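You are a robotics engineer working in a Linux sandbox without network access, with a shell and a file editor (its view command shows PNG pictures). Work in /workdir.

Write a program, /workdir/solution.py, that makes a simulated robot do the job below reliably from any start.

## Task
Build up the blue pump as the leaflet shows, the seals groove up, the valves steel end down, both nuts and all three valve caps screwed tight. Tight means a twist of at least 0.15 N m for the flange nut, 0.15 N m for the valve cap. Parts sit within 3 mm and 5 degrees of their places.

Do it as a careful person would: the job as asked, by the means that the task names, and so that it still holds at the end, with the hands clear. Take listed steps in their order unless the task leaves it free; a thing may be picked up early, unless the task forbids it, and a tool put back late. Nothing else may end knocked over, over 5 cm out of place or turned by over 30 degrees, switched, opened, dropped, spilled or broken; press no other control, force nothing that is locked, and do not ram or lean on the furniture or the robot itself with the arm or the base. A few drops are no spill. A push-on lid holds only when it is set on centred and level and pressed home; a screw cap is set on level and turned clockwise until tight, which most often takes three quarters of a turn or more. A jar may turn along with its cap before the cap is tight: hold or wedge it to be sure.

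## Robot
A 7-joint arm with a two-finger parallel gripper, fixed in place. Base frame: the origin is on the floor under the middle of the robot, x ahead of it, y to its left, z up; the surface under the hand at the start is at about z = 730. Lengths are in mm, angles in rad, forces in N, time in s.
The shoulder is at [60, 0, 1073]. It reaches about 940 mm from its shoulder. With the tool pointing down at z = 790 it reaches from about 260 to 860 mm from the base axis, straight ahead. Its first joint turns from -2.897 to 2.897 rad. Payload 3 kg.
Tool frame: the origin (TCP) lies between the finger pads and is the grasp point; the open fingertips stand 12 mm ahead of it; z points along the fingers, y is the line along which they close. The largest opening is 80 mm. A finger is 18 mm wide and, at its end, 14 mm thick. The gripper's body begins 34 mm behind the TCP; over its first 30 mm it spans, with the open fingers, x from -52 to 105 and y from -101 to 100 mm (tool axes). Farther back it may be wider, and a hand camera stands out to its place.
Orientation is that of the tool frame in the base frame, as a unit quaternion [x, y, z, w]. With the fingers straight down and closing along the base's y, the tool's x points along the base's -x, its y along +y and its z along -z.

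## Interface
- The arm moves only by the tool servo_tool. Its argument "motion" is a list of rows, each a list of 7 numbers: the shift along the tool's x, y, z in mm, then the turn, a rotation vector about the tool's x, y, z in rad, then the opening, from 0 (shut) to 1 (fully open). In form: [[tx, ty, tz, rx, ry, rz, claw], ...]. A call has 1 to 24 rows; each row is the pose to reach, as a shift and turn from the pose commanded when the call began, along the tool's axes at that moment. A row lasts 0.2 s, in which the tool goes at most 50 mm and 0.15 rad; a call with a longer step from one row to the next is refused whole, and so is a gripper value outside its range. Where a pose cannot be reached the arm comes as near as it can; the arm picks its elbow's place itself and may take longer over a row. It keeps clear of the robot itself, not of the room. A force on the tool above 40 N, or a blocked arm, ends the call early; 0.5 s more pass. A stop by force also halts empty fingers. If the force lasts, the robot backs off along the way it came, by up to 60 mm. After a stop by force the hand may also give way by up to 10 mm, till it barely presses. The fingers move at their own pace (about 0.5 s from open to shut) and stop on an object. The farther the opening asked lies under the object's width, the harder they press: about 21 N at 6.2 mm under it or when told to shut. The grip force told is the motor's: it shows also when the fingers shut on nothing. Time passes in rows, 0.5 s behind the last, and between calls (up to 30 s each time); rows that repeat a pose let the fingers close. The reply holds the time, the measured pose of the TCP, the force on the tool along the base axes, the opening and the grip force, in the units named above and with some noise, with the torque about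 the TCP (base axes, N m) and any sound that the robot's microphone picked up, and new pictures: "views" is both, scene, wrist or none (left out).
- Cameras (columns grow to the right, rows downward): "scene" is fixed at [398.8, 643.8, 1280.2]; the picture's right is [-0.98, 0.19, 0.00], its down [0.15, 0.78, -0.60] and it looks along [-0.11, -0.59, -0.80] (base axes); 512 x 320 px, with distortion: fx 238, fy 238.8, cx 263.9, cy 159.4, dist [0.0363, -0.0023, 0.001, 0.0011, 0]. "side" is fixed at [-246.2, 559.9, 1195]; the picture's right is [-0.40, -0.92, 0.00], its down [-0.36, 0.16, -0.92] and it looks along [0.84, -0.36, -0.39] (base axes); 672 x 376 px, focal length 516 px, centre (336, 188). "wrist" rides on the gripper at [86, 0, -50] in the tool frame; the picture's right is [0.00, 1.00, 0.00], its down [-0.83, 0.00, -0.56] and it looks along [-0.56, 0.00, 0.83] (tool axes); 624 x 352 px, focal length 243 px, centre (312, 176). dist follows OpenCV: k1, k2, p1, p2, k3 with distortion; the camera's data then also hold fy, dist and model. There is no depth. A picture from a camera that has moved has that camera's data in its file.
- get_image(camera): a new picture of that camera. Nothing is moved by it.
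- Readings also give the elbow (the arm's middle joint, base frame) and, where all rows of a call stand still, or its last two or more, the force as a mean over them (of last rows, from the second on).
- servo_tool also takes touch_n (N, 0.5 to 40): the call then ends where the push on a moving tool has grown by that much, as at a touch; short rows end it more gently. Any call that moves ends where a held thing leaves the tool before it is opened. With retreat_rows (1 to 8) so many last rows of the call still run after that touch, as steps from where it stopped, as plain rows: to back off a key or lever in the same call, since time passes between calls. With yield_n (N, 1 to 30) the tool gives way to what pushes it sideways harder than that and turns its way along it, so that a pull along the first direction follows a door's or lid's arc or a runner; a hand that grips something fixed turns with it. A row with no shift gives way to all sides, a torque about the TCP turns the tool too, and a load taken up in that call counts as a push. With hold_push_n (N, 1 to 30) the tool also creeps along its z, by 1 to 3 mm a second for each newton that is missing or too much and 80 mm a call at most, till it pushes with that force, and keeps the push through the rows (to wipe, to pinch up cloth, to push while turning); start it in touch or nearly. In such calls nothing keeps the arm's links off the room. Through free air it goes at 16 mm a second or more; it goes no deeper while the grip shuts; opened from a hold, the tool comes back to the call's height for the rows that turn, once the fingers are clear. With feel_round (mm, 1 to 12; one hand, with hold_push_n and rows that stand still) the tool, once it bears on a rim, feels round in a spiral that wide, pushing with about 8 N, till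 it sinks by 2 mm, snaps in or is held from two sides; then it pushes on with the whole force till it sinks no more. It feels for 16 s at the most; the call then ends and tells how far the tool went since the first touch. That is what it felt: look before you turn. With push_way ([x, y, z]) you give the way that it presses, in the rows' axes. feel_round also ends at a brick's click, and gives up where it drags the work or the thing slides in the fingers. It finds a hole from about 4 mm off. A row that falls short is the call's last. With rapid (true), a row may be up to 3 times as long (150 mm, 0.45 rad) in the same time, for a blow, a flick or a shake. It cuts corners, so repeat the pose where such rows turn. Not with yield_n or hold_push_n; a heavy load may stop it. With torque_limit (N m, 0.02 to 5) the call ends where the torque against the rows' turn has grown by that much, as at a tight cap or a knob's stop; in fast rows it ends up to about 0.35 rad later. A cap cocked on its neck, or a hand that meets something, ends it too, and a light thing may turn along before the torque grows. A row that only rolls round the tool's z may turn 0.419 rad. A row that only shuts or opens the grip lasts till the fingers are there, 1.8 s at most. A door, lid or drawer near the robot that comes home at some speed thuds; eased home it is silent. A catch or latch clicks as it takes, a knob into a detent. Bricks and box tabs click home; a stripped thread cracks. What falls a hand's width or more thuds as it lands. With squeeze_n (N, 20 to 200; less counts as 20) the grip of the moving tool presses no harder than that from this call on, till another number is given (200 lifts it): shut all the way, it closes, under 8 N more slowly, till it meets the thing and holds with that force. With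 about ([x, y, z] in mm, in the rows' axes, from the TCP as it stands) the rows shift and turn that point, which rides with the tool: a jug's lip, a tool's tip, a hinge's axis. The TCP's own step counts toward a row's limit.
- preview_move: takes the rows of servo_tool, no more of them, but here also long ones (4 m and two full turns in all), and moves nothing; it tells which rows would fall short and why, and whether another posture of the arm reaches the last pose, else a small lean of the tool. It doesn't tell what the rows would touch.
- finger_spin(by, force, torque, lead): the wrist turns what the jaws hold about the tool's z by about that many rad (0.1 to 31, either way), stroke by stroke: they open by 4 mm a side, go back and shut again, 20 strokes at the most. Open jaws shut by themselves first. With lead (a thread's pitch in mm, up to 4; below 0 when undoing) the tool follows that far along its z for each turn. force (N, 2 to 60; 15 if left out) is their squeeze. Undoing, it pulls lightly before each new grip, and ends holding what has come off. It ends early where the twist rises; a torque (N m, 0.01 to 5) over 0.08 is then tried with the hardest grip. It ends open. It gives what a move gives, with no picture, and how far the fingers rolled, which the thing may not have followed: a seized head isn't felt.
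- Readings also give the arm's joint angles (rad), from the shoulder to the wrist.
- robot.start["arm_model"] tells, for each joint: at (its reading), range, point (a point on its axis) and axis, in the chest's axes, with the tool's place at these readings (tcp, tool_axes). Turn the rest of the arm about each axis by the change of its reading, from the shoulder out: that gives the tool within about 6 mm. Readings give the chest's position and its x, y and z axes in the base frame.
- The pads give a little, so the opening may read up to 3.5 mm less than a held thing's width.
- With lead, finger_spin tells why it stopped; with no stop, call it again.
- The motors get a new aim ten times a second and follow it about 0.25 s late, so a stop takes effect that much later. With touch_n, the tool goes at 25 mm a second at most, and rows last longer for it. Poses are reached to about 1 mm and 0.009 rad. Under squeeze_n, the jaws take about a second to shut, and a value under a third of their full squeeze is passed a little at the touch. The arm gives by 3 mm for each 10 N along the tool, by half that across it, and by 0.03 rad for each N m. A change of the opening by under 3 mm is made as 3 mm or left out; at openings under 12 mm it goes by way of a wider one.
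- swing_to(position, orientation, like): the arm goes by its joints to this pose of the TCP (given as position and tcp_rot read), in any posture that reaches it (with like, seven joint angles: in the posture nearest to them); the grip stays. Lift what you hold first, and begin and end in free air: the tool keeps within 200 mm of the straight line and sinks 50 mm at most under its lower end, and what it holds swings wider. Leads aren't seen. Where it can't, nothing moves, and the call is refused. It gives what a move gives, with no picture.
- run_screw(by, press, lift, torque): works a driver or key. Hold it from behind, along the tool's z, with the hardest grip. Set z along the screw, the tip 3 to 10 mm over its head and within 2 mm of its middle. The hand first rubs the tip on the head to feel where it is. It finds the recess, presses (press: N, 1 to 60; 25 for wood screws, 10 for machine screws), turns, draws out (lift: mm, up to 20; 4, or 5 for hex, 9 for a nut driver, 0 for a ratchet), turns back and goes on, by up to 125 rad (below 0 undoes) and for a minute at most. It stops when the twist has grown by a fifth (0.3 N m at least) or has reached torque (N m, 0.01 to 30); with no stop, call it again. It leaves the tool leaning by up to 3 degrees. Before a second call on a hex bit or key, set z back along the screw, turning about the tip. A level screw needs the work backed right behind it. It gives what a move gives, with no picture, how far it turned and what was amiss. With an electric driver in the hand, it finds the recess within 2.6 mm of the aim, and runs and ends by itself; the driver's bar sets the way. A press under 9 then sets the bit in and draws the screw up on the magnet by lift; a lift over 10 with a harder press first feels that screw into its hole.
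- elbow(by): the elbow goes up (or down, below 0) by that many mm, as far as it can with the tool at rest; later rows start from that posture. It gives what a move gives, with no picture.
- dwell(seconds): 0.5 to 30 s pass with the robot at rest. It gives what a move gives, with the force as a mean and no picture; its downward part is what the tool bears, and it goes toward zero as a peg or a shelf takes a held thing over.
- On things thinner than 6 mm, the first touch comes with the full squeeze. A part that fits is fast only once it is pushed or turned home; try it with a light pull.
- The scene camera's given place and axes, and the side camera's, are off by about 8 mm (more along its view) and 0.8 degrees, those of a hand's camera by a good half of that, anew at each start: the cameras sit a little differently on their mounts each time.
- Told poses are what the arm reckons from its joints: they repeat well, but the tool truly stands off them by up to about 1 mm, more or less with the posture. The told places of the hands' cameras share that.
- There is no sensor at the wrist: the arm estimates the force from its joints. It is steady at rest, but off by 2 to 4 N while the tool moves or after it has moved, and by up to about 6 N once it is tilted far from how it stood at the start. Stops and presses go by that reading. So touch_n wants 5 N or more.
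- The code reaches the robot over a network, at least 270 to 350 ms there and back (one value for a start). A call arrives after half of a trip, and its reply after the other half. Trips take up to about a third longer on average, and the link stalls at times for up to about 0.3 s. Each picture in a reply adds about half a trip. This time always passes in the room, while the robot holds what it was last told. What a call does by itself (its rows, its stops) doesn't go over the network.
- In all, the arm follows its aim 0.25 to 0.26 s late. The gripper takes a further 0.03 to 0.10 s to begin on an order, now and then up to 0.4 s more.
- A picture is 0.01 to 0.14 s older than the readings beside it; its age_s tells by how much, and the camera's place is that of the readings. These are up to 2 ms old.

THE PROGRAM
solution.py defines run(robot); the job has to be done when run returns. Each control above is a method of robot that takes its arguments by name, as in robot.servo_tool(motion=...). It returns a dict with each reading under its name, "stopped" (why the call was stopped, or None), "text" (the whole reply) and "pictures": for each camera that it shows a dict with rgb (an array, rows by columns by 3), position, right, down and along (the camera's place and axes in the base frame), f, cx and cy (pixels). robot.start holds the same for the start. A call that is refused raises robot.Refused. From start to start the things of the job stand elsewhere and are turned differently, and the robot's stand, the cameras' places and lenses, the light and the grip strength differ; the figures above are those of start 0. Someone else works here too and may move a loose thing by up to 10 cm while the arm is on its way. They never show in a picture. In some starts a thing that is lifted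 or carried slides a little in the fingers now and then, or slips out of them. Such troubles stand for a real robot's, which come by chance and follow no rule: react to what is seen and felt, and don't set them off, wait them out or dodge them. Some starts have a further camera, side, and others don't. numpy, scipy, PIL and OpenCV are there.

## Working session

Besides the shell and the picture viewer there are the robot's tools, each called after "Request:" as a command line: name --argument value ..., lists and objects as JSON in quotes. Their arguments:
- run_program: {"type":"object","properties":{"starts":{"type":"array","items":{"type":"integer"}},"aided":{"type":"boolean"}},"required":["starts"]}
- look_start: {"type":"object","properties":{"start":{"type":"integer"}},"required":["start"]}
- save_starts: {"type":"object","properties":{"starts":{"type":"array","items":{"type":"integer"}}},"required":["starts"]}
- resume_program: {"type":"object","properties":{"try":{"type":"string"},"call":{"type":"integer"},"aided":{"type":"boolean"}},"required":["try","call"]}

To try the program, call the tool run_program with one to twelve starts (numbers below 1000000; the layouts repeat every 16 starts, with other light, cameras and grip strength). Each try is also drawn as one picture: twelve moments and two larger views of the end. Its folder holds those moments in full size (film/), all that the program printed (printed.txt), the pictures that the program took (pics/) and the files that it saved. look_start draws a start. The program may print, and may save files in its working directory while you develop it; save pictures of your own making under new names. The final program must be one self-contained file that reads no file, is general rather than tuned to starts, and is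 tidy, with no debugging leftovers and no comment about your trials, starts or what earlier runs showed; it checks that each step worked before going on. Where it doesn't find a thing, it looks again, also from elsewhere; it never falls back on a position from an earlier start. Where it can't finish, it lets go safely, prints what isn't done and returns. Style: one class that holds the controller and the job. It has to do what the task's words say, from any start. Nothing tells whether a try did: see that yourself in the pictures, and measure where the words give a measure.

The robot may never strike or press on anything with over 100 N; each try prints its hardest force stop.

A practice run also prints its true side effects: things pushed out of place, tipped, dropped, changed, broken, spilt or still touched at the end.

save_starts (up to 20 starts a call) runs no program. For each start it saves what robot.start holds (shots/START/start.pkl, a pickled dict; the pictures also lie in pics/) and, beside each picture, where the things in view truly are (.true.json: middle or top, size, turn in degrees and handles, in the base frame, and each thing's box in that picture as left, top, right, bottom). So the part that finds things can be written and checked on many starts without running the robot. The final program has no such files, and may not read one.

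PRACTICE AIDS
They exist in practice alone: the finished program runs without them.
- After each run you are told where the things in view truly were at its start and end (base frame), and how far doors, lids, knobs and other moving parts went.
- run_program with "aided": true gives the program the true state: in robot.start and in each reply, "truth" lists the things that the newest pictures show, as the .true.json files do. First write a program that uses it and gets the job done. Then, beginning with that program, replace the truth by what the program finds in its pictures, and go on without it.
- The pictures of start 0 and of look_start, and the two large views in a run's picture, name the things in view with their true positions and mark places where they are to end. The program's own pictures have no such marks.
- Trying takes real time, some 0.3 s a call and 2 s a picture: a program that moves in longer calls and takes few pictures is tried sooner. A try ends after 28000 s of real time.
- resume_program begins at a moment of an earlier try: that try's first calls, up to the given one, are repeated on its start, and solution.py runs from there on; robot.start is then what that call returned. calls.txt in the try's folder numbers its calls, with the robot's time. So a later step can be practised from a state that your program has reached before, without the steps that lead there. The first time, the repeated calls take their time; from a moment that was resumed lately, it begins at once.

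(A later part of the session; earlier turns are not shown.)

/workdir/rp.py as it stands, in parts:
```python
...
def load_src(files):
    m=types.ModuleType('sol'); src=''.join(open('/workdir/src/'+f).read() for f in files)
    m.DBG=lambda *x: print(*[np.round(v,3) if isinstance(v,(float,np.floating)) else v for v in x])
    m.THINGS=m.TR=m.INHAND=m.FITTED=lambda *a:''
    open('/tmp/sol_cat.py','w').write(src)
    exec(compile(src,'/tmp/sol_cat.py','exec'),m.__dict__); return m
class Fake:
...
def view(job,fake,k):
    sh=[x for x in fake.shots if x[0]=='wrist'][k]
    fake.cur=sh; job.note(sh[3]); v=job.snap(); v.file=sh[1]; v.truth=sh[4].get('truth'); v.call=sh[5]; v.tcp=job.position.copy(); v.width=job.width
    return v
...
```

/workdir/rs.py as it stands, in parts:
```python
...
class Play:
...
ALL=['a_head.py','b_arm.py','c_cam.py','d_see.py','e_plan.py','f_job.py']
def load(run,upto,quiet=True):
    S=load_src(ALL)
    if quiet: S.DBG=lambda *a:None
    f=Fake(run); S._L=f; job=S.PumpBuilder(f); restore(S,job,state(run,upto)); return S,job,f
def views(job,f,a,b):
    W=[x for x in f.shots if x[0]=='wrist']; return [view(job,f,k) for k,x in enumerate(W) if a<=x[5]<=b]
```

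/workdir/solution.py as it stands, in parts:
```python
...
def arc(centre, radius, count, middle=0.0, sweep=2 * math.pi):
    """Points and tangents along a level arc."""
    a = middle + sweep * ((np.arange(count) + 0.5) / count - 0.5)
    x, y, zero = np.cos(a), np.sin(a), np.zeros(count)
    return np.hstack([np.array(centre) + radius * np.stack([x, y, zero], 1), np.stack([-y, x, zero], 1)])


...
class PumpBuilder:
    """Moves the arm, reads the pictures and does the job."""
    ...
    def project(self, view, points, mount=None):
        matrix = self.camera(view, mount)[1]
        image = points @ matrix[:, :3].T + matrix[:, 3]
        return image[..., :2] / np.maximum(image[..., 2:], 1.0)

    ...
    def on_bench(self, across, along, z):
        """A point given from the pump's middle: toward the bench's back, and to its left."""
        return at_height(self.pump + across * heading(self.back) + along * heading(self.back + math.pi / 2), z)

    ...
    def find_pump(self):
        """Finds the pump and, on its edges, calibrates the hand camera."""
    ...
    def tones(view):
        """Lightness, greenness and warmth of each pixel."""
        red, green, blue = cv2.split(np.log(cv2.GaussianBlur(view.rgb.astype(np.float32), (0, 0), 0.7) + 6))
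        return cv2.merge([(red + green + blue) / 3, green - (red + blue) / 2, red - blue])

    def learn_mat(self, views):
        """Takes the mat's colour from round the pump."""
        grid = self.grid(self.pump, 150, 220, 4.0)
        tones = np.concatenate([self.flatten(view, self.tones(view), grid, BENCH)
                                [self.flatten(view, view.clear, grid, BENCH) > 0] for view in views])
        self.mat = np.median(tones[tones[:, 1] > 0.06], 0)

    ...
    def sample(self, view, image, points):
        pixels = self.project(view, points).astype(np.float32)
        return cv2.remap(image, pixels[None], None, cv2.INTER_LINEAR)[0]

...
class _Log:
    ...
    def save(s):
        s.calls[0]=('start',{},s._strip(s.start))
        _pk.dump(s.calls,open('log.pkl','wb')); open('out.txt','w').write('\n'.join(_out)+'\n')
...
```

Request:
run_program --starts '[152,153,154,157,158,160,161,162]' --aided true

```text
start 152: the program ran to its end; ended at 495 s after 322 calls; force stops 0; side effects: tp seal0 is still touched; picture: runs/066_start152/film.png
truly, at the start (base frame, mm): alloy pump head middle [316.0, 345.0, 755.0], turned -66.0 degrees; hollow dowel middle [473.0, 531.0, 736.0], turned 74.0 degrees; hollow dowel middle [379.0, 600.0, 736.0], turned -83.0 degrees; seal retainer middle [296.0, 558.0, 735.0], turned 2.0 degrees; cup seal middle [280.0, 242.0, 734.0], turned 20.0 degrees; cage valve middle [456.0, 194.0, 742.0], turned -56.0 degrees; seal retainer middle [177.0, 463.0, 735.0], turned -155.0 degrees; cup seal middle [541.0, 493.0, 734.0], turned -45.0 degrees; cage valve middle [411.0, 253.0, 742.0], turned -133.0 degrees; seal retainer middle [108.0, 493.0, 735.0], turned -161.0 degrees; cup seal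 middle [413.0, 540.0, 734.0], turned 3.0 degrees; cage valve middle [580.0, 371.0, 742.0], turned 137.0 degrees; flange nut middle [579.0, 441.0, 737.0], turned -172.0 degrees; flange nut middle [548.0, 263.0, 737.0], turned -146.0 degrees; valve cap middle [419.0, 162.0, 739.0], turned -64.0 degrees; valve cap middle [457.0, 286.0, 739.0], turned -104.0 degrees
truly, at the end (base frame, mm): alloy pump head middle [316.0, 345.0, 755.0], turned -66.0 degrees; hollow dowel middle [473.0, 531.0, 736.0], turned 74.0 degrees; hollow dowel middle [379.0, 600.0, 736.0], turned -83.0 degrees; seal retainer middle [400.0, 442.0, 799.0], turned 42.0 degrees; cup seal middle [457.0, 359.0, 953.0], turned 124.0 degrees; cage valve middle [456.0, 194.0, 742.0], turned -56.0 degrees; seal retainer middle [435.0, 407.0, 799.0], turned -140.0 degrees; cup seal middle [541.0, 493.0, 734.0], turned -45.0 degrees; cage valve middle [411.0, 253.0, 742.0], turned -133.0 degrees; seal retainer middle [471.0, 371.0, 799.0], turned -157.0 degrees; cup seal middle [413.0, 540.0, 734.0], turned 3.0 degrees; cage valve middle [580.0, 371.0, 742.0], turned 137.0 degrees; flange nut middle [579.0, 441.0, 737.0], turned -172.0 degrees; flange nut middle [548.0, 263.0, 737.0], turned -146.0 degrees; valve cap middle [419.0, 162.0, 739.0], turned -64.0 degrees; valve cap middle [457.0, 286.0, 739.0], turned -104.0 degrees
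Stopped, since a seal is stuck on its place. Not fitted: 3 x seal.

start 153: the program ran to its end; ended at 1035 s after 761 calls; force stops 0; side effects: none; picture: runs/066_start153/film.png
truly, at the start (base frame, mm): alloy pump head middle [304.0, 409.0, 755.0], turned -175.0 degrees; hollow dowel middle [84.0, 612.0, 736.0], turned -134.0 degrees; hollow dowel middle [80.0, 512.0, 736.0], turned -94.0 degrees; seal retainer middle [161.0, 442.0, 735.0], turned 177.0 degrees; cup seal middle [128.0, 366.0, 734.0], turned 111.0 degrees; cage valve middle [521.0, 496.0, 742.0], turned 13.0 degrees; seal retainer middle [282.0, 477.0, 735.0], turned -177.0 degrees; cup seal middle [120.0, 543.0, 734.0], turned -1.0 degrees; cage valve middle [507.0, 441.0, 742.0], turned 64.0 degrees; seal retainer middle [358.0, 655.0, 735.0], turned -93.0 degrees; cup seal middle [224.0, 685.0, 734.0], turned -109.0 degrees; cage valve middle [415.0, 643.0, 742.0], turned -107.0 degrees; flange nut middle [464.0, 629.0, 737.0], turned 132.0 degrees; flange nut middle [304.0, 657.0, 737.0], turned 124.0 degrees; valve cap middle [582.0, 451.0, 739.0], turned -62.0 degrees; valve cap middle [426.0, 472.0, 739.0], turned 18.0 degrees
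truly, at the end (base frame, mm): alloy pump head middle [305.0, 388.0, 755.0], turned -180.0 degrees; hollow dowel middle [84.0, 612.0, 736.0], turned -134.0 degrees; hollow dowel middle [80.0, 512.0, 736.0], turned -94.0 degrees; seal retainer middle [370.0, 545.0, 799.0], turned 177.0 degrees; cup seal middle [128.0, 366.0, 734.0], turned 111.0 degrees; cage valve middle [521.0, 496.0, 742.0], turned 13.0 degrees; seal retainer middle [282.0, 477.0, 735.0], turned -177.0 degrees; cup seal middle [120.0, 543.0, 734.0], turned -1.0 degrees; cage valve middle [507.0, 441.0, 742.0], turned 64.0 degrees; seal retainer middle [320.0, 545.0, 799.0], turned -29.0 degrees; cup seal middle [224.0, 685.0, 734.0], turned -109.0 degrees; cage valve middle [415.0, 643.0, 742.0], turned -107.0 degrees; flange nut middle [464.0, 629.0, 737.0], turned 132.0 degrees; flange nut middle [304.0, 657.0, 737.0], turned 124.0 degrees; valve cap middle [582.0, 451.0, 739.0], turned -62.0 degrees; valve cap middle [426.0, 472.0, 739.0], turned 18.0 degrees
Stopped, since no retainer could be picked up. Not fitted: 1 x retainer, 3 x seal.

start 154: the program ran to its end; ended at 500 s after 320 calls; force stops 0; side effects: tp seal2 is still touched; picture: runs/066_start154/film.png
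truly, at the start (base frame, mm): alloy pump head middle [446.0, -134.0, 755.0], turned -95.0 degrees; hollow dowel middle [455.0, 92.0, 736.0], turned 12.0 degrees; hollow dowel middle [373.0, -117.0, 736.0], turned -102.0 degrees; seal retainer middle [374.0, -203.0, 735.0], turned -5.0 degrees; cup seal middle [376.0, -9.0, 734.0], turned 70.0 degrees; cage valve middle [434.0, -311.0, 742.0], turned -93.0 degrees; seal retainer middle [627.0, -257.0, 735.0], turned 148.0 degrees; cup seal middle [665.0, -75.0, 734.0], turned 161.0 degrees; cage valve middle [508.0, -319.0, 742.0], turned -30.0 degrees; seal retainer middle [661.0, -135.0, 735.0], turned -41.0 degrees; cup seal middle [654.0, -19.0, 734.0], turned -177.0 degrees; cage valve middle [650.0, -309.0, 742.0], turned -75.0 degrees; flange nut middle [654.0, -197.0, 737.0], turned -175.0 degrees; flange nut middle [744.0, -459.0, 737.0], turned -17.0 degrees; valve cap middle [354.0, -398.0, 739.0], turned -8.0 degrees; valve cap middle [415.0, -425.0, 739.0], turned -95.0 degrees
truly, at the end (base frame, mm): alloy pump head middle [446.0, -134.0, 755.0], turned -95.0 degrees; hollow dowel middle [455.0, 92.0, 736.0], turned 12.0 degrees; hollow dowel middle [373.0, -117.0, 736.0], turned -102.0 degrees; seal retainer middle [545.0, -220.0, 799.0], turned 85.0 degrees; cup seal middle [376.0, -9.0, 734.0], turned 70.0 degrees; cage valve middle [434.0, -311.0, 742.0], turned -93.0 degrees; seal retainer middle [545.0, -120.0, 799.0], turned 87.0 degrees; cup seal middle [665.0, -75.0, 734.0], turned 161.0 degrees; cage valve middle [508.0, -319.0, 742.0], turned -30.0 degrees; seal retainer middle [545.0, -170.0, 799.0], turned -101.0 degrees; cup seal middle [528.0, -220.0, 953.0], turned -144.0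 degrees; cage valve middle [650.0, -309.0, 742.0], turned -75.0 degrees; flange nut middle [654.0, -197.0, 737.0], turned -175.0 degrees; flange nut middle [744.0, -459.0, 737.0], turned -17.0 degrees; valve cap middle [354.0, -398.0, 739.0], turned -8.0 degrees; valve cap middle [415.0, -425.0, 739.0], turned -95.0 degrees
Stopped, since a seal is stuck on its place. Not fitted: 3 x seal.

start 157: the program ran to its end; ended at 481 s after 306 calls; force stops 1, the hardest at 40 N; side effects: tp seal1 is still touched; picture: runs/066_start157/film.png
truly, at the start (base frame, mm): alloy pump head middle [326.0, 271.0, 755.0], turned -42.0 degrees; hollow dowel middle [544.0, 312.0, 736.0], turned 15.0 degrees; hollow dowel middle [318.0, 363.0, 736.0], turned -180.0 degrees; seal retainer middle [157.0, 407.0, 735.0], turned -63.0 degrees; cup seal middle [54.0, 439.0, 734.0], turned -47.0 degrees; cage valve middle [502.0, 150.0, 742.0], turned -15.0 degrees; seal retainer middle [319.0, 675.0, 735.0], turned 178.0 degrees; cup seal middle [288.0, 623.0, 734.0], turned 138.0 degrees; cage valve middle [490.0, 223.0, 742.0], turned -20.0 degrees; seal retainer middle [258.0, 471.0, 735.0], turned 151.0 degrees; cup seal middle [412.0, 578.0, 734.0], turned 106.0 degrees; cage valve middle [551.0, 233.0, 742.0], turned -4.0 degrees; flange nut middle [538.0, 99.0, 737.0], turned 40.0 degrees; flange nut middle [598.0, 369.0, 737.0], turned -28.0 degrees; valve cap middle [347.0, 149.0, 739.0], turned -122.0 degrees; valve cap middle [587.0, 199.0, 739.0], turned 43.0 degrees
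truly, at the end (base frame, mm): alloy pump head middle [326.0, 271.0, 755.0], turned -42.0 degrees; hollow dowel middle [544.0, 312.0, 736.0], turned 15.0 degrees; hollow dowel middle [318.0, 363.0, 736.0], turned -180.0 degrees; seal retainer middle [435.0, 336.0, 799.0], turned -45.0 degrees; cup seal middle [54.0, 439.0, 734.0], turned -47.0 degrees; cage valve middle [502.0, 150.0, 742.0], turned -15.0 degrees; seal retainer middle [399.0, 371.0, 799.0], turned -100.0 degrees; cup seal middle [421.0, 323.0, 953.0], turned 154.0 degrees; cage valve middle [490.0, 223.0, 742.0], turned -20.0 degrees; seal retainer middle [364.0, 407.0, 799.0], turned -72.0 degrees; cup seal middle [412.0, 578.0, 734.0], turned 106.0 degrees; cage valve middle [551.0, 233.0, 742.0], turned -4.0 degrees; flange nut middle [538.0, 99.0, 737.0], turned 40.0 degrees; flange nut middle [598.0, 369.0, 737.0], turned -28.0 degrees; valve cap middle [347.0, 149.0, 739.0], turned -122.0 degrees; valve cap middle [587.0, 199.0, 739.0], turned 43.0 degrees
Stopped, since a seal is stuck on its place. Not fitted: 3 x seal.

start 158: the program ran to its end; ended at 1949 s after 1120 calls; force stops 0; side effects: tp seal2 is still touched; picture: runs/066_start158/film.png
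truly, at the start (base frame, mm): alloy pump head middle [445.0, 205.0, 755.0], turned -45.0 degrees; hollow dowel middle [603.0, 374.0, 736.0], turned 62.0 degrees; hollow dowel middle [334.0, 477.0, 736.0], turned -135.0 degrees; seal retainer middle [361.0, 381.0, 735.0], turned -48.0 degrees; cup seal middle [248.0, 301.0, 734.0], turned 125.0 degrees; cage valve middle [638.0, 18.0, 742.0], turned -45.0 degrees; seal retainer middle [348.0, 216.0, 735.0], turned -31.0 degrees; cup seal middle [476.0, 459.0, 734.0], turned 159.0 degrees; cage valve middle [702.0, 145.0, 742.0], turned 29.0 degrees; seal retainer middle [224.0, 388.0, 735.0], turned -3.0 degrees; cup seal middle [651.0, 345.0, 734.0], turned -39.0 degrees; cage valve middle [677.0, 217.0, 742.0], turned -44.0 degrees; flange nut middle [776.0, 186.0, 737.0], turned -93.0 degrees; flange nut middle [869.0, 238.0, 737.0], turned 32.0 degrees; valve cap middle [425.0, 118.0, 739.0], turned 58.0 degrees; valve cap middle [643.0, 189.0, 739.0], turned 108.0 degrees
truly, at the end (base frame, mm): alloy pump head middle [330.0, 261.0, 755.0], turned -45.0 degrees; hollow dowel middle [603.0, 374.0, 736.0], turned 62.0 degrees; hollow dowel middle [334.0, 477.0, 736.0], turned -135.0 degrees; seal retainer middle [541.0, 300.0, 799.0], turned -38.0 degrees; cup seal middle [541.0, 300.0, 808.0], turned -104.0 degrees; cage valve middle [638.0, 18.0, 742.0], turned -45.0 degrees; seal retainer middle [506.0, 336.0, 799.0], turned 55.0 degrees; cup seal middle [577.0, 265.0, 808.0], turned 164.0 degrees; cage valve middle [702.0, 145.0, 742.0], turned 29.0 degrees; seal retainer middle [576.0, 265.0, 799.0], turned 22.0 degrees; cup seal middle [492.0, 323.0, 954.0], turned -81.0 degrees; flange nut middle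 [776.0, 186.0, 737.0], turned -93.0 degrees; flange nut middle [869.0, 238.0, 737.0], turned 32.0 degrees; valve cap middle [425.0, 118.0, 739.0], turned 58.0 degrees; valve cap middle [643.0, 189.0, 739.0], turned 108.0 degrees; valve cap middle [669.0, 393.0, 739.0], turned -139.0 degrees
Stopped, since a seal is stuck on its place. Not fitted: 1 x seal.

start 160: the program ran to its end; ended at 573 s after 361 calls; force stops 0; side effects: tp seal0 is still touched; picture: runs/066_start160/film.png
truly, at the start (base frame, mm): alloy pump head middle [457.0, 164.0, 755.0], turned -46.0 degrees; hollow dowel middle [700.0, 425.0, 736.0], turned 68.0 degrees; hollow dowel middle [496.0, 572.0, 736.0], turned 25.0 degrees; seal retainer middle [376.0, 527.0, 735.0], turned 139.0 degrees; cup seal middle [410.0, 332.0, 734.0], turned 84.0 degrees; cage valve middle [583.0, 69.0, 742.0], turned 85.0 degrees; seal retainer middle [649.0, 455.0, 735.0], turned -154.0 degrees; cup seal middle [449.0, 431.0, 734.0], turned -127.0 degrees; cage valve middle [576.0, 180.0, 742.0], turned -40.0 degrees; seal retainer middle [467.0, 278.0, 735.0], turned -30.0 degrees; cup seal middle [534.0, 522.0, 734.0], turned -101.0 degrees; cage valve middle [717.0, 342.0, 742.0], turned 15.0 degrees; flange nut middle [750.0, 303.0, 737.0], turned 44.0 degrees; flange nut middle [771.0, 248.0, 737.0], turned -51.0 degrees; valve cap middle [613.0, 14.0, 739.0], turned 90.0 degrees; valve cap middle [689.0, 112.0, 739.0], turned -22.0 degrees
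truly, at the end (base frame, mm): alloy pump head middle [457.0, 164.0, 755.0], turned -46.0 degrees; hollow dowel middle [700.0, 425.0, 736.0], turned 68.0 degrees; hollow dowel middle [496.0, 572.0, 736.0], turned 25.0 degrees; seal retainer middle [576.0, 336.0, 799.0], turned 176.0 degrees; cup seal middle [598.0, 288.0, 953.0], turned 158.0 degrees; cage valve middle [583.0, 69.0, 742.0], turned 85.0 degrees; seal retainer middle [541.0, 371.0, 799.0], turned -35.0 degrees; cup seal middle [449.0, 431.0, 734.0], turned -127.0 degrees; cage valve middle [576.0, 180.0, 742.0], turned -40.0 degrees; seal retainer middle [612.0, 301.0, 799.0], turned 35.0 degrees; cup seal middle [534.0, 522.0, 734.0], turned -101.0 degrees; cage valve middle [717.0, 342.0, 742.0], turned 15.0 degrees; flange nut middle [750.0, 303.0, 737.0], turned 44.0 degrees; flange nut middle [771.0, 248.0, 737.0], turned -51.0 degrees; valve cap middle [613.0, 14.0, 739.0], turned 90.0 degrees; valve cap middle [689.0, 112.0, 739.0], turned -22.0 degrees
Stopped, since a seal is stuck on its place. Not fitted: 3 x seal.

start 161: the program ran to its end; ended at 538 s after 342 calls; force stops 0; side effects: tp seal0 is still touched; picture: runs/066_start161/film.png
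truly, at the start (base frame, mm): alloy pump head middle [484.0, -130.0, 755.0], turned 79.0 degrees; hollow dowel middle [572.0, 179.0, 736.0], turned 87.0 degrees; hollow dowel middle [471.0, 6.0, 736.0], turned -151.0 degrees; seal retainer middle [492.0, 94.0, 735.0], turned -165.0 degrees; cup seal middle [397.0, -13.0, 734.0], turned -1.0 degrees; cage valve middle [637.0, -318.0, 742.0], turned -132.0 degrees; seal retainer middle [400.0, 221.0, 735.0], turned -44.0 degrees; cup seal middle [713.0, 252.0, 734.0], turned 155.0 degrees; seal retainer middle [685.0, 79.0, 735.0], turned 40.0 degrees; cup seal middle [618.0, 194.0, 734.0], turned 13.0 degrees; cage valve middle [706.0, -166.0, 742.0], turned -68.0 degrees; flange nut middle [775.0, -242.0, 737.0], turned -50.0 degrees; flange nut middle [705.0, -10.0, 737.0], turned -148.0 degrees; valve cap middle [609.0, -255.0, 739.0], turned -133.0 degrees; valve cap middle [700.0, -62.0, 739.0], turned -178.0 degrees; castor middle [487.0, 312.0, 763.0], turned -82.0 degrees
truly, at the end (base frame, mm): alloy pump head middle [484.0, -130.0, 755.0], turned 79.0 degrees; hollow dowel middle [572.0, 179.0, 736.0], turned 87.0 degrees; hollow dowel middle [471.0, 6.0, 736.0], turned -151.0 degrees; seal retainer middle [595.0, -70.0, 799.0], turned -165.0 degrees; cup seal middle [576.0, -118.0, 954.0], turned 94.0 degrees; cage valve middle [637.0, -318.0, 742.0], turned -132.0 degrees; seal retainer middle [595.0, -20.0, 799.0], turned -119.0 degrees; cup seal middle [713.0, 252.0, 734.0], turned 155.0 degrees; seal retainer middle [595.0, -120.0, 799.0], turned 57.0 degrees; cup seal middle [618.0, 194.0, 734.0], turned 13.0 degrees; cage valve middle [706.0, -166.0, 742.0], turned -68.0 degrees; flange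 nut middle [775.0, -242.0, 737.0], turned -50.0 degrees; flange nut middle [705.0, -10.0, 737.0], turned -148.0 degrees; valve cap middle [609.0, -255.0, 739.0], turned -133.0 degrees; valve cap middle [700.0, -62.0, 739.0], turned -178.0 degrees; leaflet middle [884.0, 10.0, 863.0], turned -94.0 degrees
Stopped, since a seal is stuck on its place. Not fitted: 3 x seal.

start 162: the program ran to its end; ended at 654 s after 415 calls; force stops 0; side effects: none; picture: runs/066_start162/film.png
truly, at the start (base frame, mm): alloy pump head middle [336.0, -422.0, 755.0], turned 62.0 degrees; hollow dowel middle [620.0, -505.0, 736.0], turned 34.0 degrees; hollow dowel middle [441.0, -273.0, 736.0], turned -43.0 degrees; seal retainer middle [444.0, -600.0, 735.0], turned -122.0 degrees; cup seal middle [475.0, -147.0, 734.0], turned 62.0 degrees; cage valve middle [239.0, -390.0, 742.0], turned -163.0 degrees; seal retainer middle [723.0, -527.0, 735.0], turned -122.0 degrees; cup seal middle [559.0, -478.0, 734.0], turned 42.0 degrees; cage valve middle [233.0, -630.0, 742.0], turned -140.0 degrees; seal retainer middle [496.0, -523.0, 735.0], turned 70.0 degrees; cup seal middle [582.0, -411.0, 734.0], turned -46.0 degrees; cage valve middle [327.0, -689.0, 742.0], turned -80.0 degrees; flange nut middle [517.0, -592.0, 737.0], turned -62.0 degrees; flange nut middle [142.0, -692.0, 737.0], turned 78.0 degrees; valve cap middle [305.0, -328.0, 739.0], turned 5.0 degrees; valve cap middle [235.0, -717.0, 739.0], turned 170.0 degrees
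truly, at the end (base frame, mm): alloy pump head middle [336.0, -422.0, 755.0], turned 62.0 degrees; hollow dowel middle [620.0, -505.0, 736.0], turned 34.0 degrees; hollow dowel middle [441.0, -273.0, 736.0], turned -43.0 degrees; seal retainer middle [371.0, -541.0, 799.0], turned 167.0 degrees; cup seal middle [375.0, -545.0, 820.0], turned 86.0 degrees; cage valve middle [239.0, -390.0, 742.0], turned -163.0 degrees; seal retainer middle [407.0, -506.0, 799.0], turned 68.0 degrees; cup seal middle [559.0, -478.0, 734.0], turned 42.0 degrees; cage valve middle [233.0, -630.0, 742.0], turned -140.0 degrees; seal retainer middle [442.0, -470.0, 799.0], turned -9.0 degrees; cup seal middle [582.0, -411.0, 734.0], turned -46.0 degrees; flange nut middle [517.0, -592.0, 737.0], turned -62.0 degrees; flange nut middle [142.0, -692.0, 737.0], turned 78.0 degrees; valve cap middle [305.0, -328.0, 739.0], turned 5.0 degrees; valve cap middle [235.0, -717.0, 739.0], turned 170.0 degrees; valve cap middle [402.0, -650.0, 739.0], turned -42.0 degrees
Stopped, since a seal is stuck on its place. Not fitted: 3 x seal.
```

```bash
cd /workdir; for s in 152 154 157 158 160 161 162; do echo == $s; grep -E "SHIFT|LOOK|  press|TOOK|  seen|FAILED|limit" runs/066_start$s/out.txt | sed -n '/SHIFT/,$p' | cut -c1-110 | awk '/  seen/{s=$2;next} /LOOK/{print $0,"pin",s;next} {print}' | head -24; done; echo; grep -vE '^\s+(carry|travel|lower|spin)' runs/066_start153/out.txt | cut -c1-200 | tail -32
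```

```text
== 152
SHIFT [1.8 2.9]
LOOK 182 -50.0 False [-4.07 -4.12 11.  ] 57 pin 0.42
  press 10.5
LOOK 194 -50.0 False [-4.78 -4.82 10.  ] 62 pin 0.38
  press 4.2
LOOK 205 -50.0 False [-8.32  0.12 10.  ] 67 pin 0.22
  press 4.4
TOOK False 38.5 0.0
LOOK 229 -50.0 False [-17.51   0.82  59.  ] 57 pin 0.29
  press 4.7
LOOK 239 -50.0 False [-17.51   0.82  60.  ] 63 pin 0.29
  press 4.8
LOOK 249 -50.0 False [-18.22   0.11  61.  ] 64 pin 0.29
  press 4.6
TOOK False 38.5 0.1
LOOK 273 -50.0 False [-18.22   0.11  58.  ] 59 pin 0.29
  press 5.0
LOOK 287 -50.0 False [-17.51   0.82  60.  ] 63 pin 0.27
  press 4.6
LOOK 299 -50.0 False [-18.22   0.11  60.  ] 65 pin 0.27
  press 4.5
TOOK False 39.4 0.1
== 154
SHIFT [-1.2  2.7]
LOOK 184 -50.0 False [-2.67  1.46 13.  ] 32 pin 0.27
  press 0.3
LOOK 199 -50.0 False [-6.67  0.46 11.  ] 57 pin 0.25
LOOK 201 -50.0 False [-6.67  0.46 11.  ] 57 pin 0.27
  press 3.6
LOOK 212 -50.0 False [-17.67   0.44  61.  ] 64 pin 0.25
  press 4.0
TOOK False 38.4 0.0
LOOK 234 -50.0 False [-17.67   0.44  60.  ] 60 pin 0.26
  press 4.0
LOOK 246 -50.0 False [-17.67   0.44  60.  ] 64 pin 0.25
  press 4.1
LOOK 255 -50.0 False [-16.67   0.44  61.  ] 64 pin 0.28
  press 4.1
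TOOK False 38.8 0.0
LOOK 277 -50.0 False [-17.67   0.44  59.  ] 59 pin 0.25
  press 4.6
LOOK 287 -50.0 False [-17.67   0.44  61.  ] 61 pin 0.27
  press 4.3
LOOK 299 -50.0 False [-17.67   0.44  61.  ] 64 pin 0.26
  press 4.0
TOOK False 38.8 0.1
== 157
SHIFT [-1.5  3.9]
LOOK 170 -50.0 False [-6.73  5.24 10.  ] 63 pin 0.3
  press 0.1
LOOK 184 -50.0 False [-8.13  2.4  10.  ] 65 pin 0.3
LOOK 186 -50.0 False [-8.13  2.4  10.  ] 65 pin 0.32
  press 3.6
LOOK 196 -50.0 False [-6.71  2.41 10.  ] 60 pin 0.3
  press 3.5
TOOK False 39.2 0.0
LOOK 222 -50.0 False [-18.02   0.92  59.  ] 58 pin 0.27
  press 3.8
LOOK 232 -50.0 False [-17.31   1.63  61.  ] 64 pin 0.31
  press 4.0
LOOK 241 -50.0 False [-17.31   1.63  61.  ] 64 pin 0.34
  press 3.8
TOOK False 39.2 0.1
LOOK 263 -50.0 False [-11.66   1.67   9.  ] 58 pin 0.26
  !! 270 [433.0, 335.2, 828.2] 21.6 stopped in row 3: the force on the tool passed its limit at 40 N (the 
  press 3.8
LOOK 274 -50.0 False [-8.12  0.99 10.  ] 65 pin 0.3
  press 3.7
LOOK 285 -50.0 False [-16.6    0.93  61.  ] 64 pin 0.35
  press 3.8
TOOK False 38.9 0.1
== 158
SHIFT [ 0.8 -3.2]
LOOK 167 -50.0 False [ 3.04 -0.57 13.  ] 32 pin 0.39
  press 0.9
LOOK 183 -50.0 False [ 6.57  0.14 11.  ] 57 pin 0.31
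LOOK 185 -50.0 False [ 6.57  0.14 11.  ] 57 pin 0.29
  press 3.2
LOOK 195 -50.0 False [17.88  0.15 60.  ] 63 pin 0.29
  press None
FAILED seal -50.0 203
LOOK 272 -50.0 False [-0.5   0.14 10.  ] 9 pin 0.48
  press -1.4
LOOK 281 -50.0 True [ 0.21 -0.57  0.  ] 0 pin 0.55
SHIFT [ 2.3 -3.9]
LOOK 309 0.0 False [ 7.24 -2.48 10.  ] 62 pin 0.39
  press 3.8
LOOK 319 0.0 False [ 7.24  0.35 10.  ] 63 pin 0.36
  press 2.9
LOOK 334 0.0 False [ 7.24  0.35 10.  ] 62 pin 0.35
  press 3.0
TOOK False 39.0 0.1
LOOK 361 0.0 False [  0.21 -50.57   0.  ] 0 pin 0.37
  press 3.0
LOOK 376 0.0 False [  0.21 -50.57   0.  ] 0 pin 0.39
  press 3.2
== 160
SHIFT [-1.7  2.4]
LOOK 223 -50.0 False [-2.23  3.52 12.  ] 48 pin 0.22
  press 1.3
LOOK 239 -50.0 False [-7.17 -1.44 10.  ] 62 pin 0.27
LOOK 241 -50.0 False [-7.17 -1.44 10.  ] 62 pin 0.26
  press 2.6
LOOK 252 -50.0 False [-18.49  -0.04  54.  ] 69 pin 0.26
  press 3.3
TOOK False 38.5 0.1
LOOK 274 -50.0 False [-17.78  -0.75  60.  ] 58 pin 0.28
  press 3.8
LOOK 284 -50.0 False [-17.78  -0.75  61.  ] 63 pin 0.26
  press 3.7
LOOK 296 -50.0 False [-17.78  -0.75  61.  ] 63 pin 0.29
  press 3.8
TOOK False 38.8 0.1
LOOK 320 -50.0 False [-17.78  -0.75  59.  ] 58 pin 0.27
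  press 4.3
LOOK 330 -50.0 False [-18.49  -0.04  61.  ] 64 pin 0.29
  press 3.9
LOOK 340 -50.0 False [-17.78  -0.75  61.  ] 64 pin 0.29
  press 3.7
TOOK False 39.5 0.1
== 161
SHIFT [-1.7  3.6]
LOOK 198 -50.0 False [-3.33  0.83 13.  ] 37 pin 0.3
  press 1.9
LOOK 214 -50.0 False [-7.33 -0.17 10.  ] 63 pin 0.26
LOOK 216 -50.0 False [-7.33 -0.17 10.  ] 63 pin 0.24
  press 3.2
LOOK 227 -50.0 False [-16.33  -0.17  62.  ] 67 pin 0.3
  press 3.3
TOOK False 39.2 0.1
LOOK 254 -50.0 False [-5.33 -0.17 11.  ] 54 pin 0.28
  press 3.3
LOOK 266 -50.0 False [-16.33  -0.17  61.  ] 66 pin 0.31
  press 2.8
LOOK 277 -50.0 False [-17.33  -0.17  62.  ] 65 pin 0.3
  press 3.1
TOOK False 38.5 0.1
LOOK 299 -50.0 False [-16.33   0.83  61.  ] 57 pin 0.32
  press 3.6
LOOK 312 -50.0 False [-17.33  -0.17  61.  ] 63 pin 0.31
  press 3.6
LOOK 321 -50.0 False [-16.33   0.83  61.  ] 63 pin 0.31
  press 3.4
TOOK False 38.7 0.1
== 162
SHIFT [ 0.5 -2.5]
LOOK 263 -50.0 False [ 2.81  0.18 13.  ] 30 pin 0.35
  press 1.1
LOOK 281 -50.0 False [ 5.64  0.18 12.  ] 52 pin 0.29
LOOK 283 -50.0 False [ 5.64  0.18 12.  ] 52 pin 0.29
  press 3.5
LOOK 294 -50.0 False [ 7.76  0.89 10.  ] 60 pin 0.28
  press 3.4
TOOK False 38.9 0.0
LOOK 317 -50.0 False [18.37  0.19 58.  ] 44 pin 0.29
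  press 3.9
LOOK 327 -50.0 False [17.66 -0.52 61.  ] 65 pin 0.3
  press 3.3
LOOK 341 -50.0 False [16.95  0.19 61.  ] 65 pin 0.28
  press 2.4
TOOK False 39.3 0.0
LOOK 365 -50.0 False [19.07  0.9  58.  ] 44 pin 0.28
  press 4.0
LOOK 376 -50.0 False [ 8.47  0.19 10.  ] 63 pin 0.25
  press 3.6
LOOK 387 -50.0 False [ 8.47  0.19 10.  ] 64 pin 0.26
  press 3.1
TOOK False 38.6 0.0

  refind head [-0.76 -0.61] str 1 share 0.79 true [305.0, 390.0, 755.0] yaw 180.0 tilt 0 z [730.0, 779.0] est [303.98 389.09]
  down [ 0.02 -0.09  0.1 ] 
  shut [0.02 0.11 0.2 ] 47.4 30.5 
  inhand shut #671 w 47.4 f 30.5 tool [ 1.07  0.12 16.2 ] tilt 0 yaw 180.0
spots [0]
aside 673 [303.98 388.4  730.  ] 3.14 12
  inhand aside #679 w 47.4 f 30.6 tool [ 0.63 -0.73 16.7 ] tilt 0 yaw -180.0
pick 685 head [303.98 388.2 ] yaw 3.15 [0 0 0] 12
  refind head [ 0.44 -0.71] str 1 share 0.74 true [305.0, 388.0, 755.0] yaw -180.0 tilt 0 z [730.0, 779.0] est [304.42 387.49]
  down [-0.12 -0.09  0.7 ] 
  shut [-0.12  0.01  0.8 ] 47.4 30.6 
  inhand shut #696 w 47.4 f 30.6 tool [ 0.66  0.41 16.8 ] tilt 0 yaw -180.0
spots [0]
aside 698 [303.98 388.4  730.  ] 3.14 12
  inhand aside #700 w 47.4 f 30.6 tool [ 0.8  -0.56 16.91] tilt 0 yaw -180.0
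pick 706 head [304.32 388.9 ] yaw 3.14 [0 0 0] 12
  refind head [ 0.35 -0.55] str 1 share 0.76 true [305.0, 389.0, 755.0] yaw -180.0 tilt 0 z [730.0, 779.0] est [304.67 388.35]
  down [0.33 0.65 0.2 ] 
  shut [-0.37  0.35  0.4 ] 47.4 30.7 
  inhand shut #721 w 47.4 f 30.7 tool [ 0.76 -0.37 16.4 ] tilt 0 yaw 180.0
spots [0]
aside 723 [303.98 388.4  730.  ] 3.14 12
  inhand aside #730 w 47.4 f 30.5 tool [ 0.6   0.14 16.5 ] tilt 0 yaw -180.0
pick 736 head [304.37 388.2 ] yaw 3.15 [0 0 0] 12
  refind head [-0.09 -0.95] str 1 share 0.79 true [304.0, 388.0, 755.0] yaw -180.0 tilt 0 z [730.0, 779.0] est [304.28 387.25]
  down [-0.08 -0.05  0.5 ] 
  shut [-0.18  0.05  0.7 ] 47.4 30.7 
  inhand shut #748 w 47.4 f 30.7 tool [-0.2  0.2 16.7] tilt 0 yaw -179.0
spots [0]
aside 750 [303.98 388.4  730.  ] 3.14 12
  inhand aside #755 w 47.4 f 31.2 tool [ 0.83 -0.1  16.7 ] tilt 1 yaw -180.0
wall 1076.32 cpu 33.26
```

```bash
cd /workdir; cat > t64.py <<'EOF'
from rs import *
import re,sys
from multiprocessing import Pool
def one(run):
    looks=[(int(m[1]),float(m[2]),m[3],m[4]) for m in re.finditer(r'LOOK (\d+) (\S+) (\w+) (.*)',open(run+'/out.txt').read())]
    if not looks: return []
    # pump pose and mount from the run's own program
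    m=types.ModuleType('old'); exec(compile(open(run+'/solution.py').read(),'s','exec'),m.__dict__)
    m._L=m._Log(Play(run,10**6)); job=m.PumpBuilder(m._L); vs=job.find_pump()[1:7]; job.learn_mat(vs)
    f=Fake(run); m._L=f; job.robot=f; out=[]
    for call,along,ok,t in looks:
        v=views(job,f,call,call)[0]
        out.append((run[4:],call,along,t,dict(vars(v),truth=None),{k:getattr(job,k) for k in('pump','back','mount','mat')}))
    return out
if __name__=='__main__':
    with Pool(4) as p: R=sum(p.map(one,sorted(glob.glob(sys.argv[1]))),[])
    pickle.dump(R,open(sys.argv[2],'wb')); print(len(R))
EOF
time python3 t64.py 'runs/066_*' v/looks66.pkl; cat > t65.py <<'EOF'
from rs import *
import sys
S=load_src(ALL); S.DBG=lambda *a:None
R=pickle.load(open(sys.argv[1],'rb'))
job=S.PumpBuilder.__new__(S.PumpBuilder); ims=[]; seen=set()
for run,call,along,t,v,st in R:
    tilt=int(t.split()[-1]); key=(run,along,tilt<15)
    if key in seen and not (tilt<15 and call<300): continue
    seen.add(key)
    vars(job).update(st); v=types.SimpleNamespace(**v)
    c=job.project(v,job.on_bench(0,along,812)[None])[0]
    crop=cv2.resize(cv2.getRectSubPix(v.rgb,(130,130),(float(c[0]),float(c[1]))),None,fx=2,fy=2,interpolation=cv2.INTER_CUBIC)
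    cv2.putText(crop,f'{run[-3:]} {call} {t}',(3,15),0,.42,(255,255,0),1); ims.append(crop)
while len(ims)%5: ims.append(0*ims[0])
Image.fromarray(np.vstack([np.hstack(ims[i:i+5]) for i in range(0,len(ims),5)])).save('v/looks.png')
EOF
python3 t65.py v/looks66.pkl; grep -vE '^\s+(carry|travel|lower|spin)' runs/066_start153/out.txt | cut -c1-220 | sed -n 1,50p | grep -E "things|pick|aside |spots|draw"
```

```text
86
things hea(304,409) unk(507,440) sea(128,366) unk(414,642) unk(79,511) ret(160,441) sea(121,542) unk(84,611) ret(282,476) unk(521,495) sea(223,684) unk(303,656) unk(582,451) unk(463,628) unk(529,553) ret(358,655) str(-0,
pick 59 retainer [160.47 441.32] yaw 3.14 [0. 0. 0.] 11.5
pick 83 retainer [358.25 655.07] yaw 2.18 [0.  0.2 0. ] 6
things sea(128,366) sea(121,542) ret(282,476) sea(223,684) hea(304,409) unk(84,611) unk(582,451) unk(506,440) unk(529,553) unk(463,628) unk(303,656) unk(414,642) unk(79,511) unk(521,495) unk(408,688) unk(425,471) str(-1,
pick 130 retainer [408.95 688.29] yaw 2.01 [0. 0. 0.] 11.5
pick 156 head [303.84 408.68] yaw 3.22 [0 0 0] 12
spots [0]
aside 176 [303.98 388.4  730.  ] 3.14 12
  inhand aside #181 w 47.2 f 30.3 tool [ 0.17 -0.3  16.5 ] tilt 0 yaw -180.0
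pick 187 head [303.73 389.2 ] yaw 3.14 [0 0 0] 12
spots [0]
aside 203 [303.98 388.4  730.  ] 3.14 12
  inhand aside #206 w 47.2 f 30.7 tool [ 1.07 -0.47 17.5 ] tilt 0 yaw -180.0
pick 212 head [304.37 388.  ] yaw 3.14 [0 0 0] 12
real	0m8.272s
user	0m15.232s
sys	0m0.555s
```

View /workdir/v/looks.png

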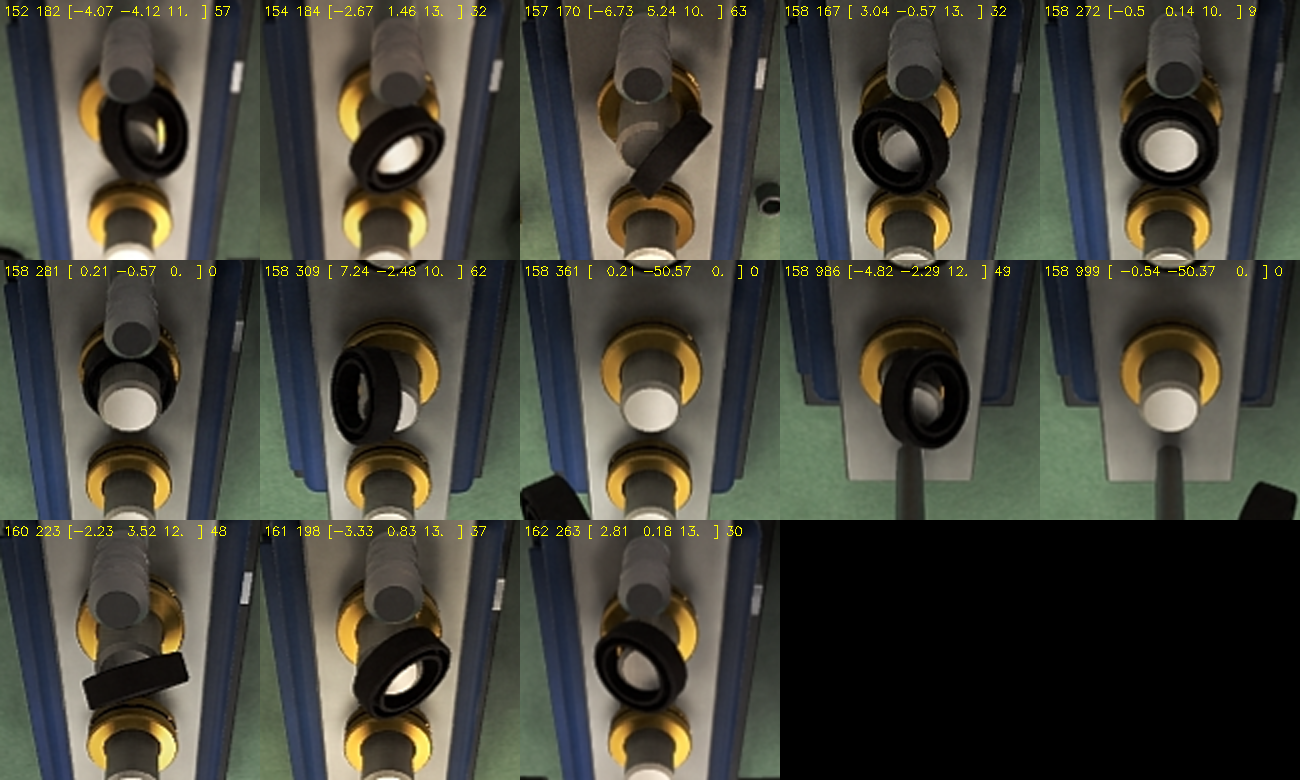

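```bash
cd /workdir; cat > t66.py <<'EOF'
from rs import *
import re,sys
from multiprocessing import Pool
S=load_src(ALL); S.DBG=lambda *a:None
def measure(job,v,along):
    out=[]
    for radius in (4,6.5):
        top=S.arc(job.on_bench(0,along,S.PLUNGER_TOP),radius,24)[:,:3]
        l=job.sample(v,job.tones(v),top)[:,0]-job.mat[0]
        out+=[l.min(),np.percentile(l,15),np.mean(l<-0.7)]
    return np.round(out,2)
def one(run):
    m=types.ModuleType('old'); exec(compile(open(run+'/solution.py').read(),'s','exec'),m.__dict__)
    m._L=m._Log(Play(run,10**6)); job=m.PumpBuilder(m._L); vs=job.find_pump()[1:7]; job.learn_mat(vs)
    f=Fake(run); m._L=f; job.robot=f; out=[]
    for k,x in enumerate([x for x in f.shots if x[0]=='wrist']):
        p=np.array(x[3]['position'])
        for along in (-50,0,50):
            if np.linalg.norm(p-job.on_bench(0,along,869))<4: out.append(measure(job,view(job,f,k),along))
    return run,np.min(out,0) if out else None,np.max(out,0) if out else None,len(out)
if __name__=='__main__':
    job=S.PumpBuilder.__new__(S.PumpBuilder)
    for run,call,along,t,v,st in pickle.load(open('v/looks66.pkl','rb')):
        z=float(t.strip('[]').split(']')[0].split()[-1])
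        if z>20: continue
        vars(job).update(st); print(run[-3:],call,t,measure(job,types.SimpleNamespace(**v),along))
    with Pool(4) as p:
        for r in p.map(one,sorted(glob.glob('runs/06[25]_*'))): print(r[0][5:],r[3],r[1][[0,1,3,4]],r[2][[2,5]])
EOF
time python3 t66.py | awk '!/-5[01]\.[0-9]+ +0\. /'
```

```text
152 182 [-4.07 -4.12 11.  ] 57 [-2.01 -1.49  0.83 -1.88 -1.36  0.79]
152 194 [-4.78 -4.82 10.  ] 62 [-1.88 -1.41  1.   -1.79 -1.37  0.58]
152 205 [-8.32  0.12 10.  ] 67 [-1.15 -1.    0.38 -1.25 -1.08  0.46]
154 184 [-2.67  1.46 13.  ] 32 [-1.17 -1.07  0.42 -1.47 -1.32  0.46]
154 199 [-6.67  0.46 11.  ] 57 [-1.25 -1.22  0.71 -1.36 -1.15  0.42]
154 201 [-6.67  0.46 11.  ] 57 [-1.31 -1.27  0.79 -1.35 -1.18  0.42]
157 170 [-6.73  5.24 10.  ] 63 [-1.24 -1.15  0.54 -1.38 -1.23  0.54]
157 184 [-8.13  2.4  10.  ] 65 [-1.35 -1.24  0.58 -1.37 -1.2   0.54]
157 186 [-8.13  2.4  10.  ] 65 [-1.32 -1.24  0.58 -1.43 -1.27  0.54]
157 196 [-6.71  2.41 10.  ] 60 [-1.38 -1.28  0.75 -1.61 -1.34  0.62]
157 263 [-11.66   1.67   9.  ] 58 [-1.05 -0.98  0.38 -1.21 -1.04  0.38]
157 274 [-8.12  0.99 10.  ] 65 [-1.2  -1.1   0.54 -1.31 -1.13  0.54]
158 167 [ 3.04 -0.57 13.  ] 32 [-2.28 -1.96  0.33 -2.39 -1.75  0.5 ]
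158 183 [ 6.57  0.14 11.  ] 57 [-1.57 -1.54  0.79 -1.72 -1.61  0.5 ]
158 185 [ 6.57  0.14 11.  ] 57 [-1.61 -1.53  0.79 -1.77 -1.63  0.5 ]
158 272 [-0.5   0.14 10.  ] 9 [0.68 0.7  0.   0.58 0.62 0.  ]
158 281 [ 0.21 -0.57  0.  ] 0 [0.64 0.67 0.   0.59 0.61 0.  ]
158 309 [ 7.24 -2.48 10.  ] 62 [-1.37 -1.33  0.71 -2.09 -1.42  0.62]
158 319 [ 7.24  0.35 10.  ] 63 [-1.46 -1.43  0.62 -1.71 -1.5   0.54]
158 334 [ 7.24  0.35 10.  ] 62 [-1.5  -1.41  0.62 -1.57 -1.48  0.54]
158 391 [ 7.24  0.35 10.  ] 63 [-1.48 -1.35  0.62 -1.53 -1.45  0.54]
158 612 [-0.54 -0.37 12.  ] 12 [0.77 0.79 0.   0.62 0.65 0.  ]
158 621 [-0.54 -0.37  0.  ] 0 [0.78 0.8  0.   0.71 0.73 0.  ]
158 986 [-4.82 -2.29 12.  ] 49 [-2.24 -1.78  0.67 -2.36 -1.51  0.67]
160 223 [-2.23  3.52 12.  ] 48 [-1.55 -1.51  0.83 -1.55 -1.46  0.67]
160 239 [-7.17 -1.44 10.  ] 62 [-1.62 -1.55  0.75 -1.86 -1.66  0.62]
160 241 [-7.17 -1.44 10.  ] 62 [-1.6  -1.54  0.71 -1.86 -1.67  0.58]
161 198 [-3.33  0.83 13.  ] 37 [-1.49 -1.44  0.71 -1.85 -1.47  0.62]
161 214 [-7.33 -0.17 10.  ] 63 [-1.48 -1.34  0.54 -1.49 -1.41  0.54]
161 216 [-7.33 -0.17 10.  ] 63 [-1.63 -1.54  0.58 -1.77 -1.54  0.54]
161 254 [-5.33 -0.17 11.  ] 54 [-1.8  -1.61  1.   -1.78 -1.55  0.5 ]
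162 263 [ 2.81  0.18 13.  ] 30 [-2.21 -1.9   0.38 -2.23 -1.5   0.46]
162 281 [ 5.64  0.18 12.  ] 52 [-1.84 -1.45  1.   -1.61 -1.51  0.46]
162 283 [ 5.64  0.18 12.  ] 52 [-1.78 -1.44  0.96 -1.73 -1.51  0.46]
162 294 [ 7.76  0.89 10.  ] 60 [-1.35 -1.27  0.62 -1.56 -1.39  0.54]
162 376 [ 8.47  0.19 10.  ] 63 [-1.41 -1.31  0.54 -1.57 -1.44  0.5 ]
162 387 [ 8.47  0.19 10.  ] 64 [-1.43 -1.36  0.54 -1.58 -1.38  0.5 ]
062_start140 3 [0.62 0.63 0.59 0.6 ] [0. 0.]
062_start141 3 [0.91 0.93 0.84 0.86] [0. 0.]
062_start142 3 [0.73 0.75 0.67 0.69] [0. 0.]
062_start143 7 [0.76 0.78 0.72 0.74] [0. 0.]
062_start144 3 [0.74 0.76 0.67 0.69] [0. 0.]
062_start145 3 [0.7  0.71 0.65 0.68] [0. 0.]
062_start146 5 [0.4  0.41 0.31 0.33] [0. 0.]
062_start147 3 [0.69 0.7  0.65 0.66] [0. 0.]
062_start148 3 [0.35 0.35 0.3  0.32] [0. 0.]
062_start149 3 [0.7  0.72 0.67 0.69] [0. 0.]
062_start150 3 [0.68 0.68 0.64 0.65] [0. 0.]
062_start151 3 [0.87 0.88 0.79 0.81] [0. 0.]
065_start152 3 [0.75 0.76 0.69 0.7 ] [0. 0.]
065_start153 3 [0.05 0.07 0.02 0.04] [0. 0.]
065_start154 3 [1.14 1.15 1.07 1.08] [0. 0.]
065_start155 3 [0.8  0.81 0.76 0.78] [0. 0.]
065_start156 3 [0.29 0.32 0.25 0.28] [0. 0.]
065_start157 3 [0.29 0.32 0.24 0.29] [0. 0.]
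065_start158 3 [0.61 0.63 0.54 0.57] [0. 0.]
065_start159 3 [0.18 0.21 0.13 0.17] [0. 0.]
065_start160 3 [0.7  0.71 0.68 0.69] [0. 0.]
065_start161 3 [0.89 0.92 0.78 0.82] [0. 0.]
065_start162 3 [0.67 0.67 0.61 0.63] [0. 0.]
065_start164 3 [0.18 0.2  0.16 0.18] [0. 0.]
real	0m23.308s
user	0m44.640s
sys	0m0.821s
```

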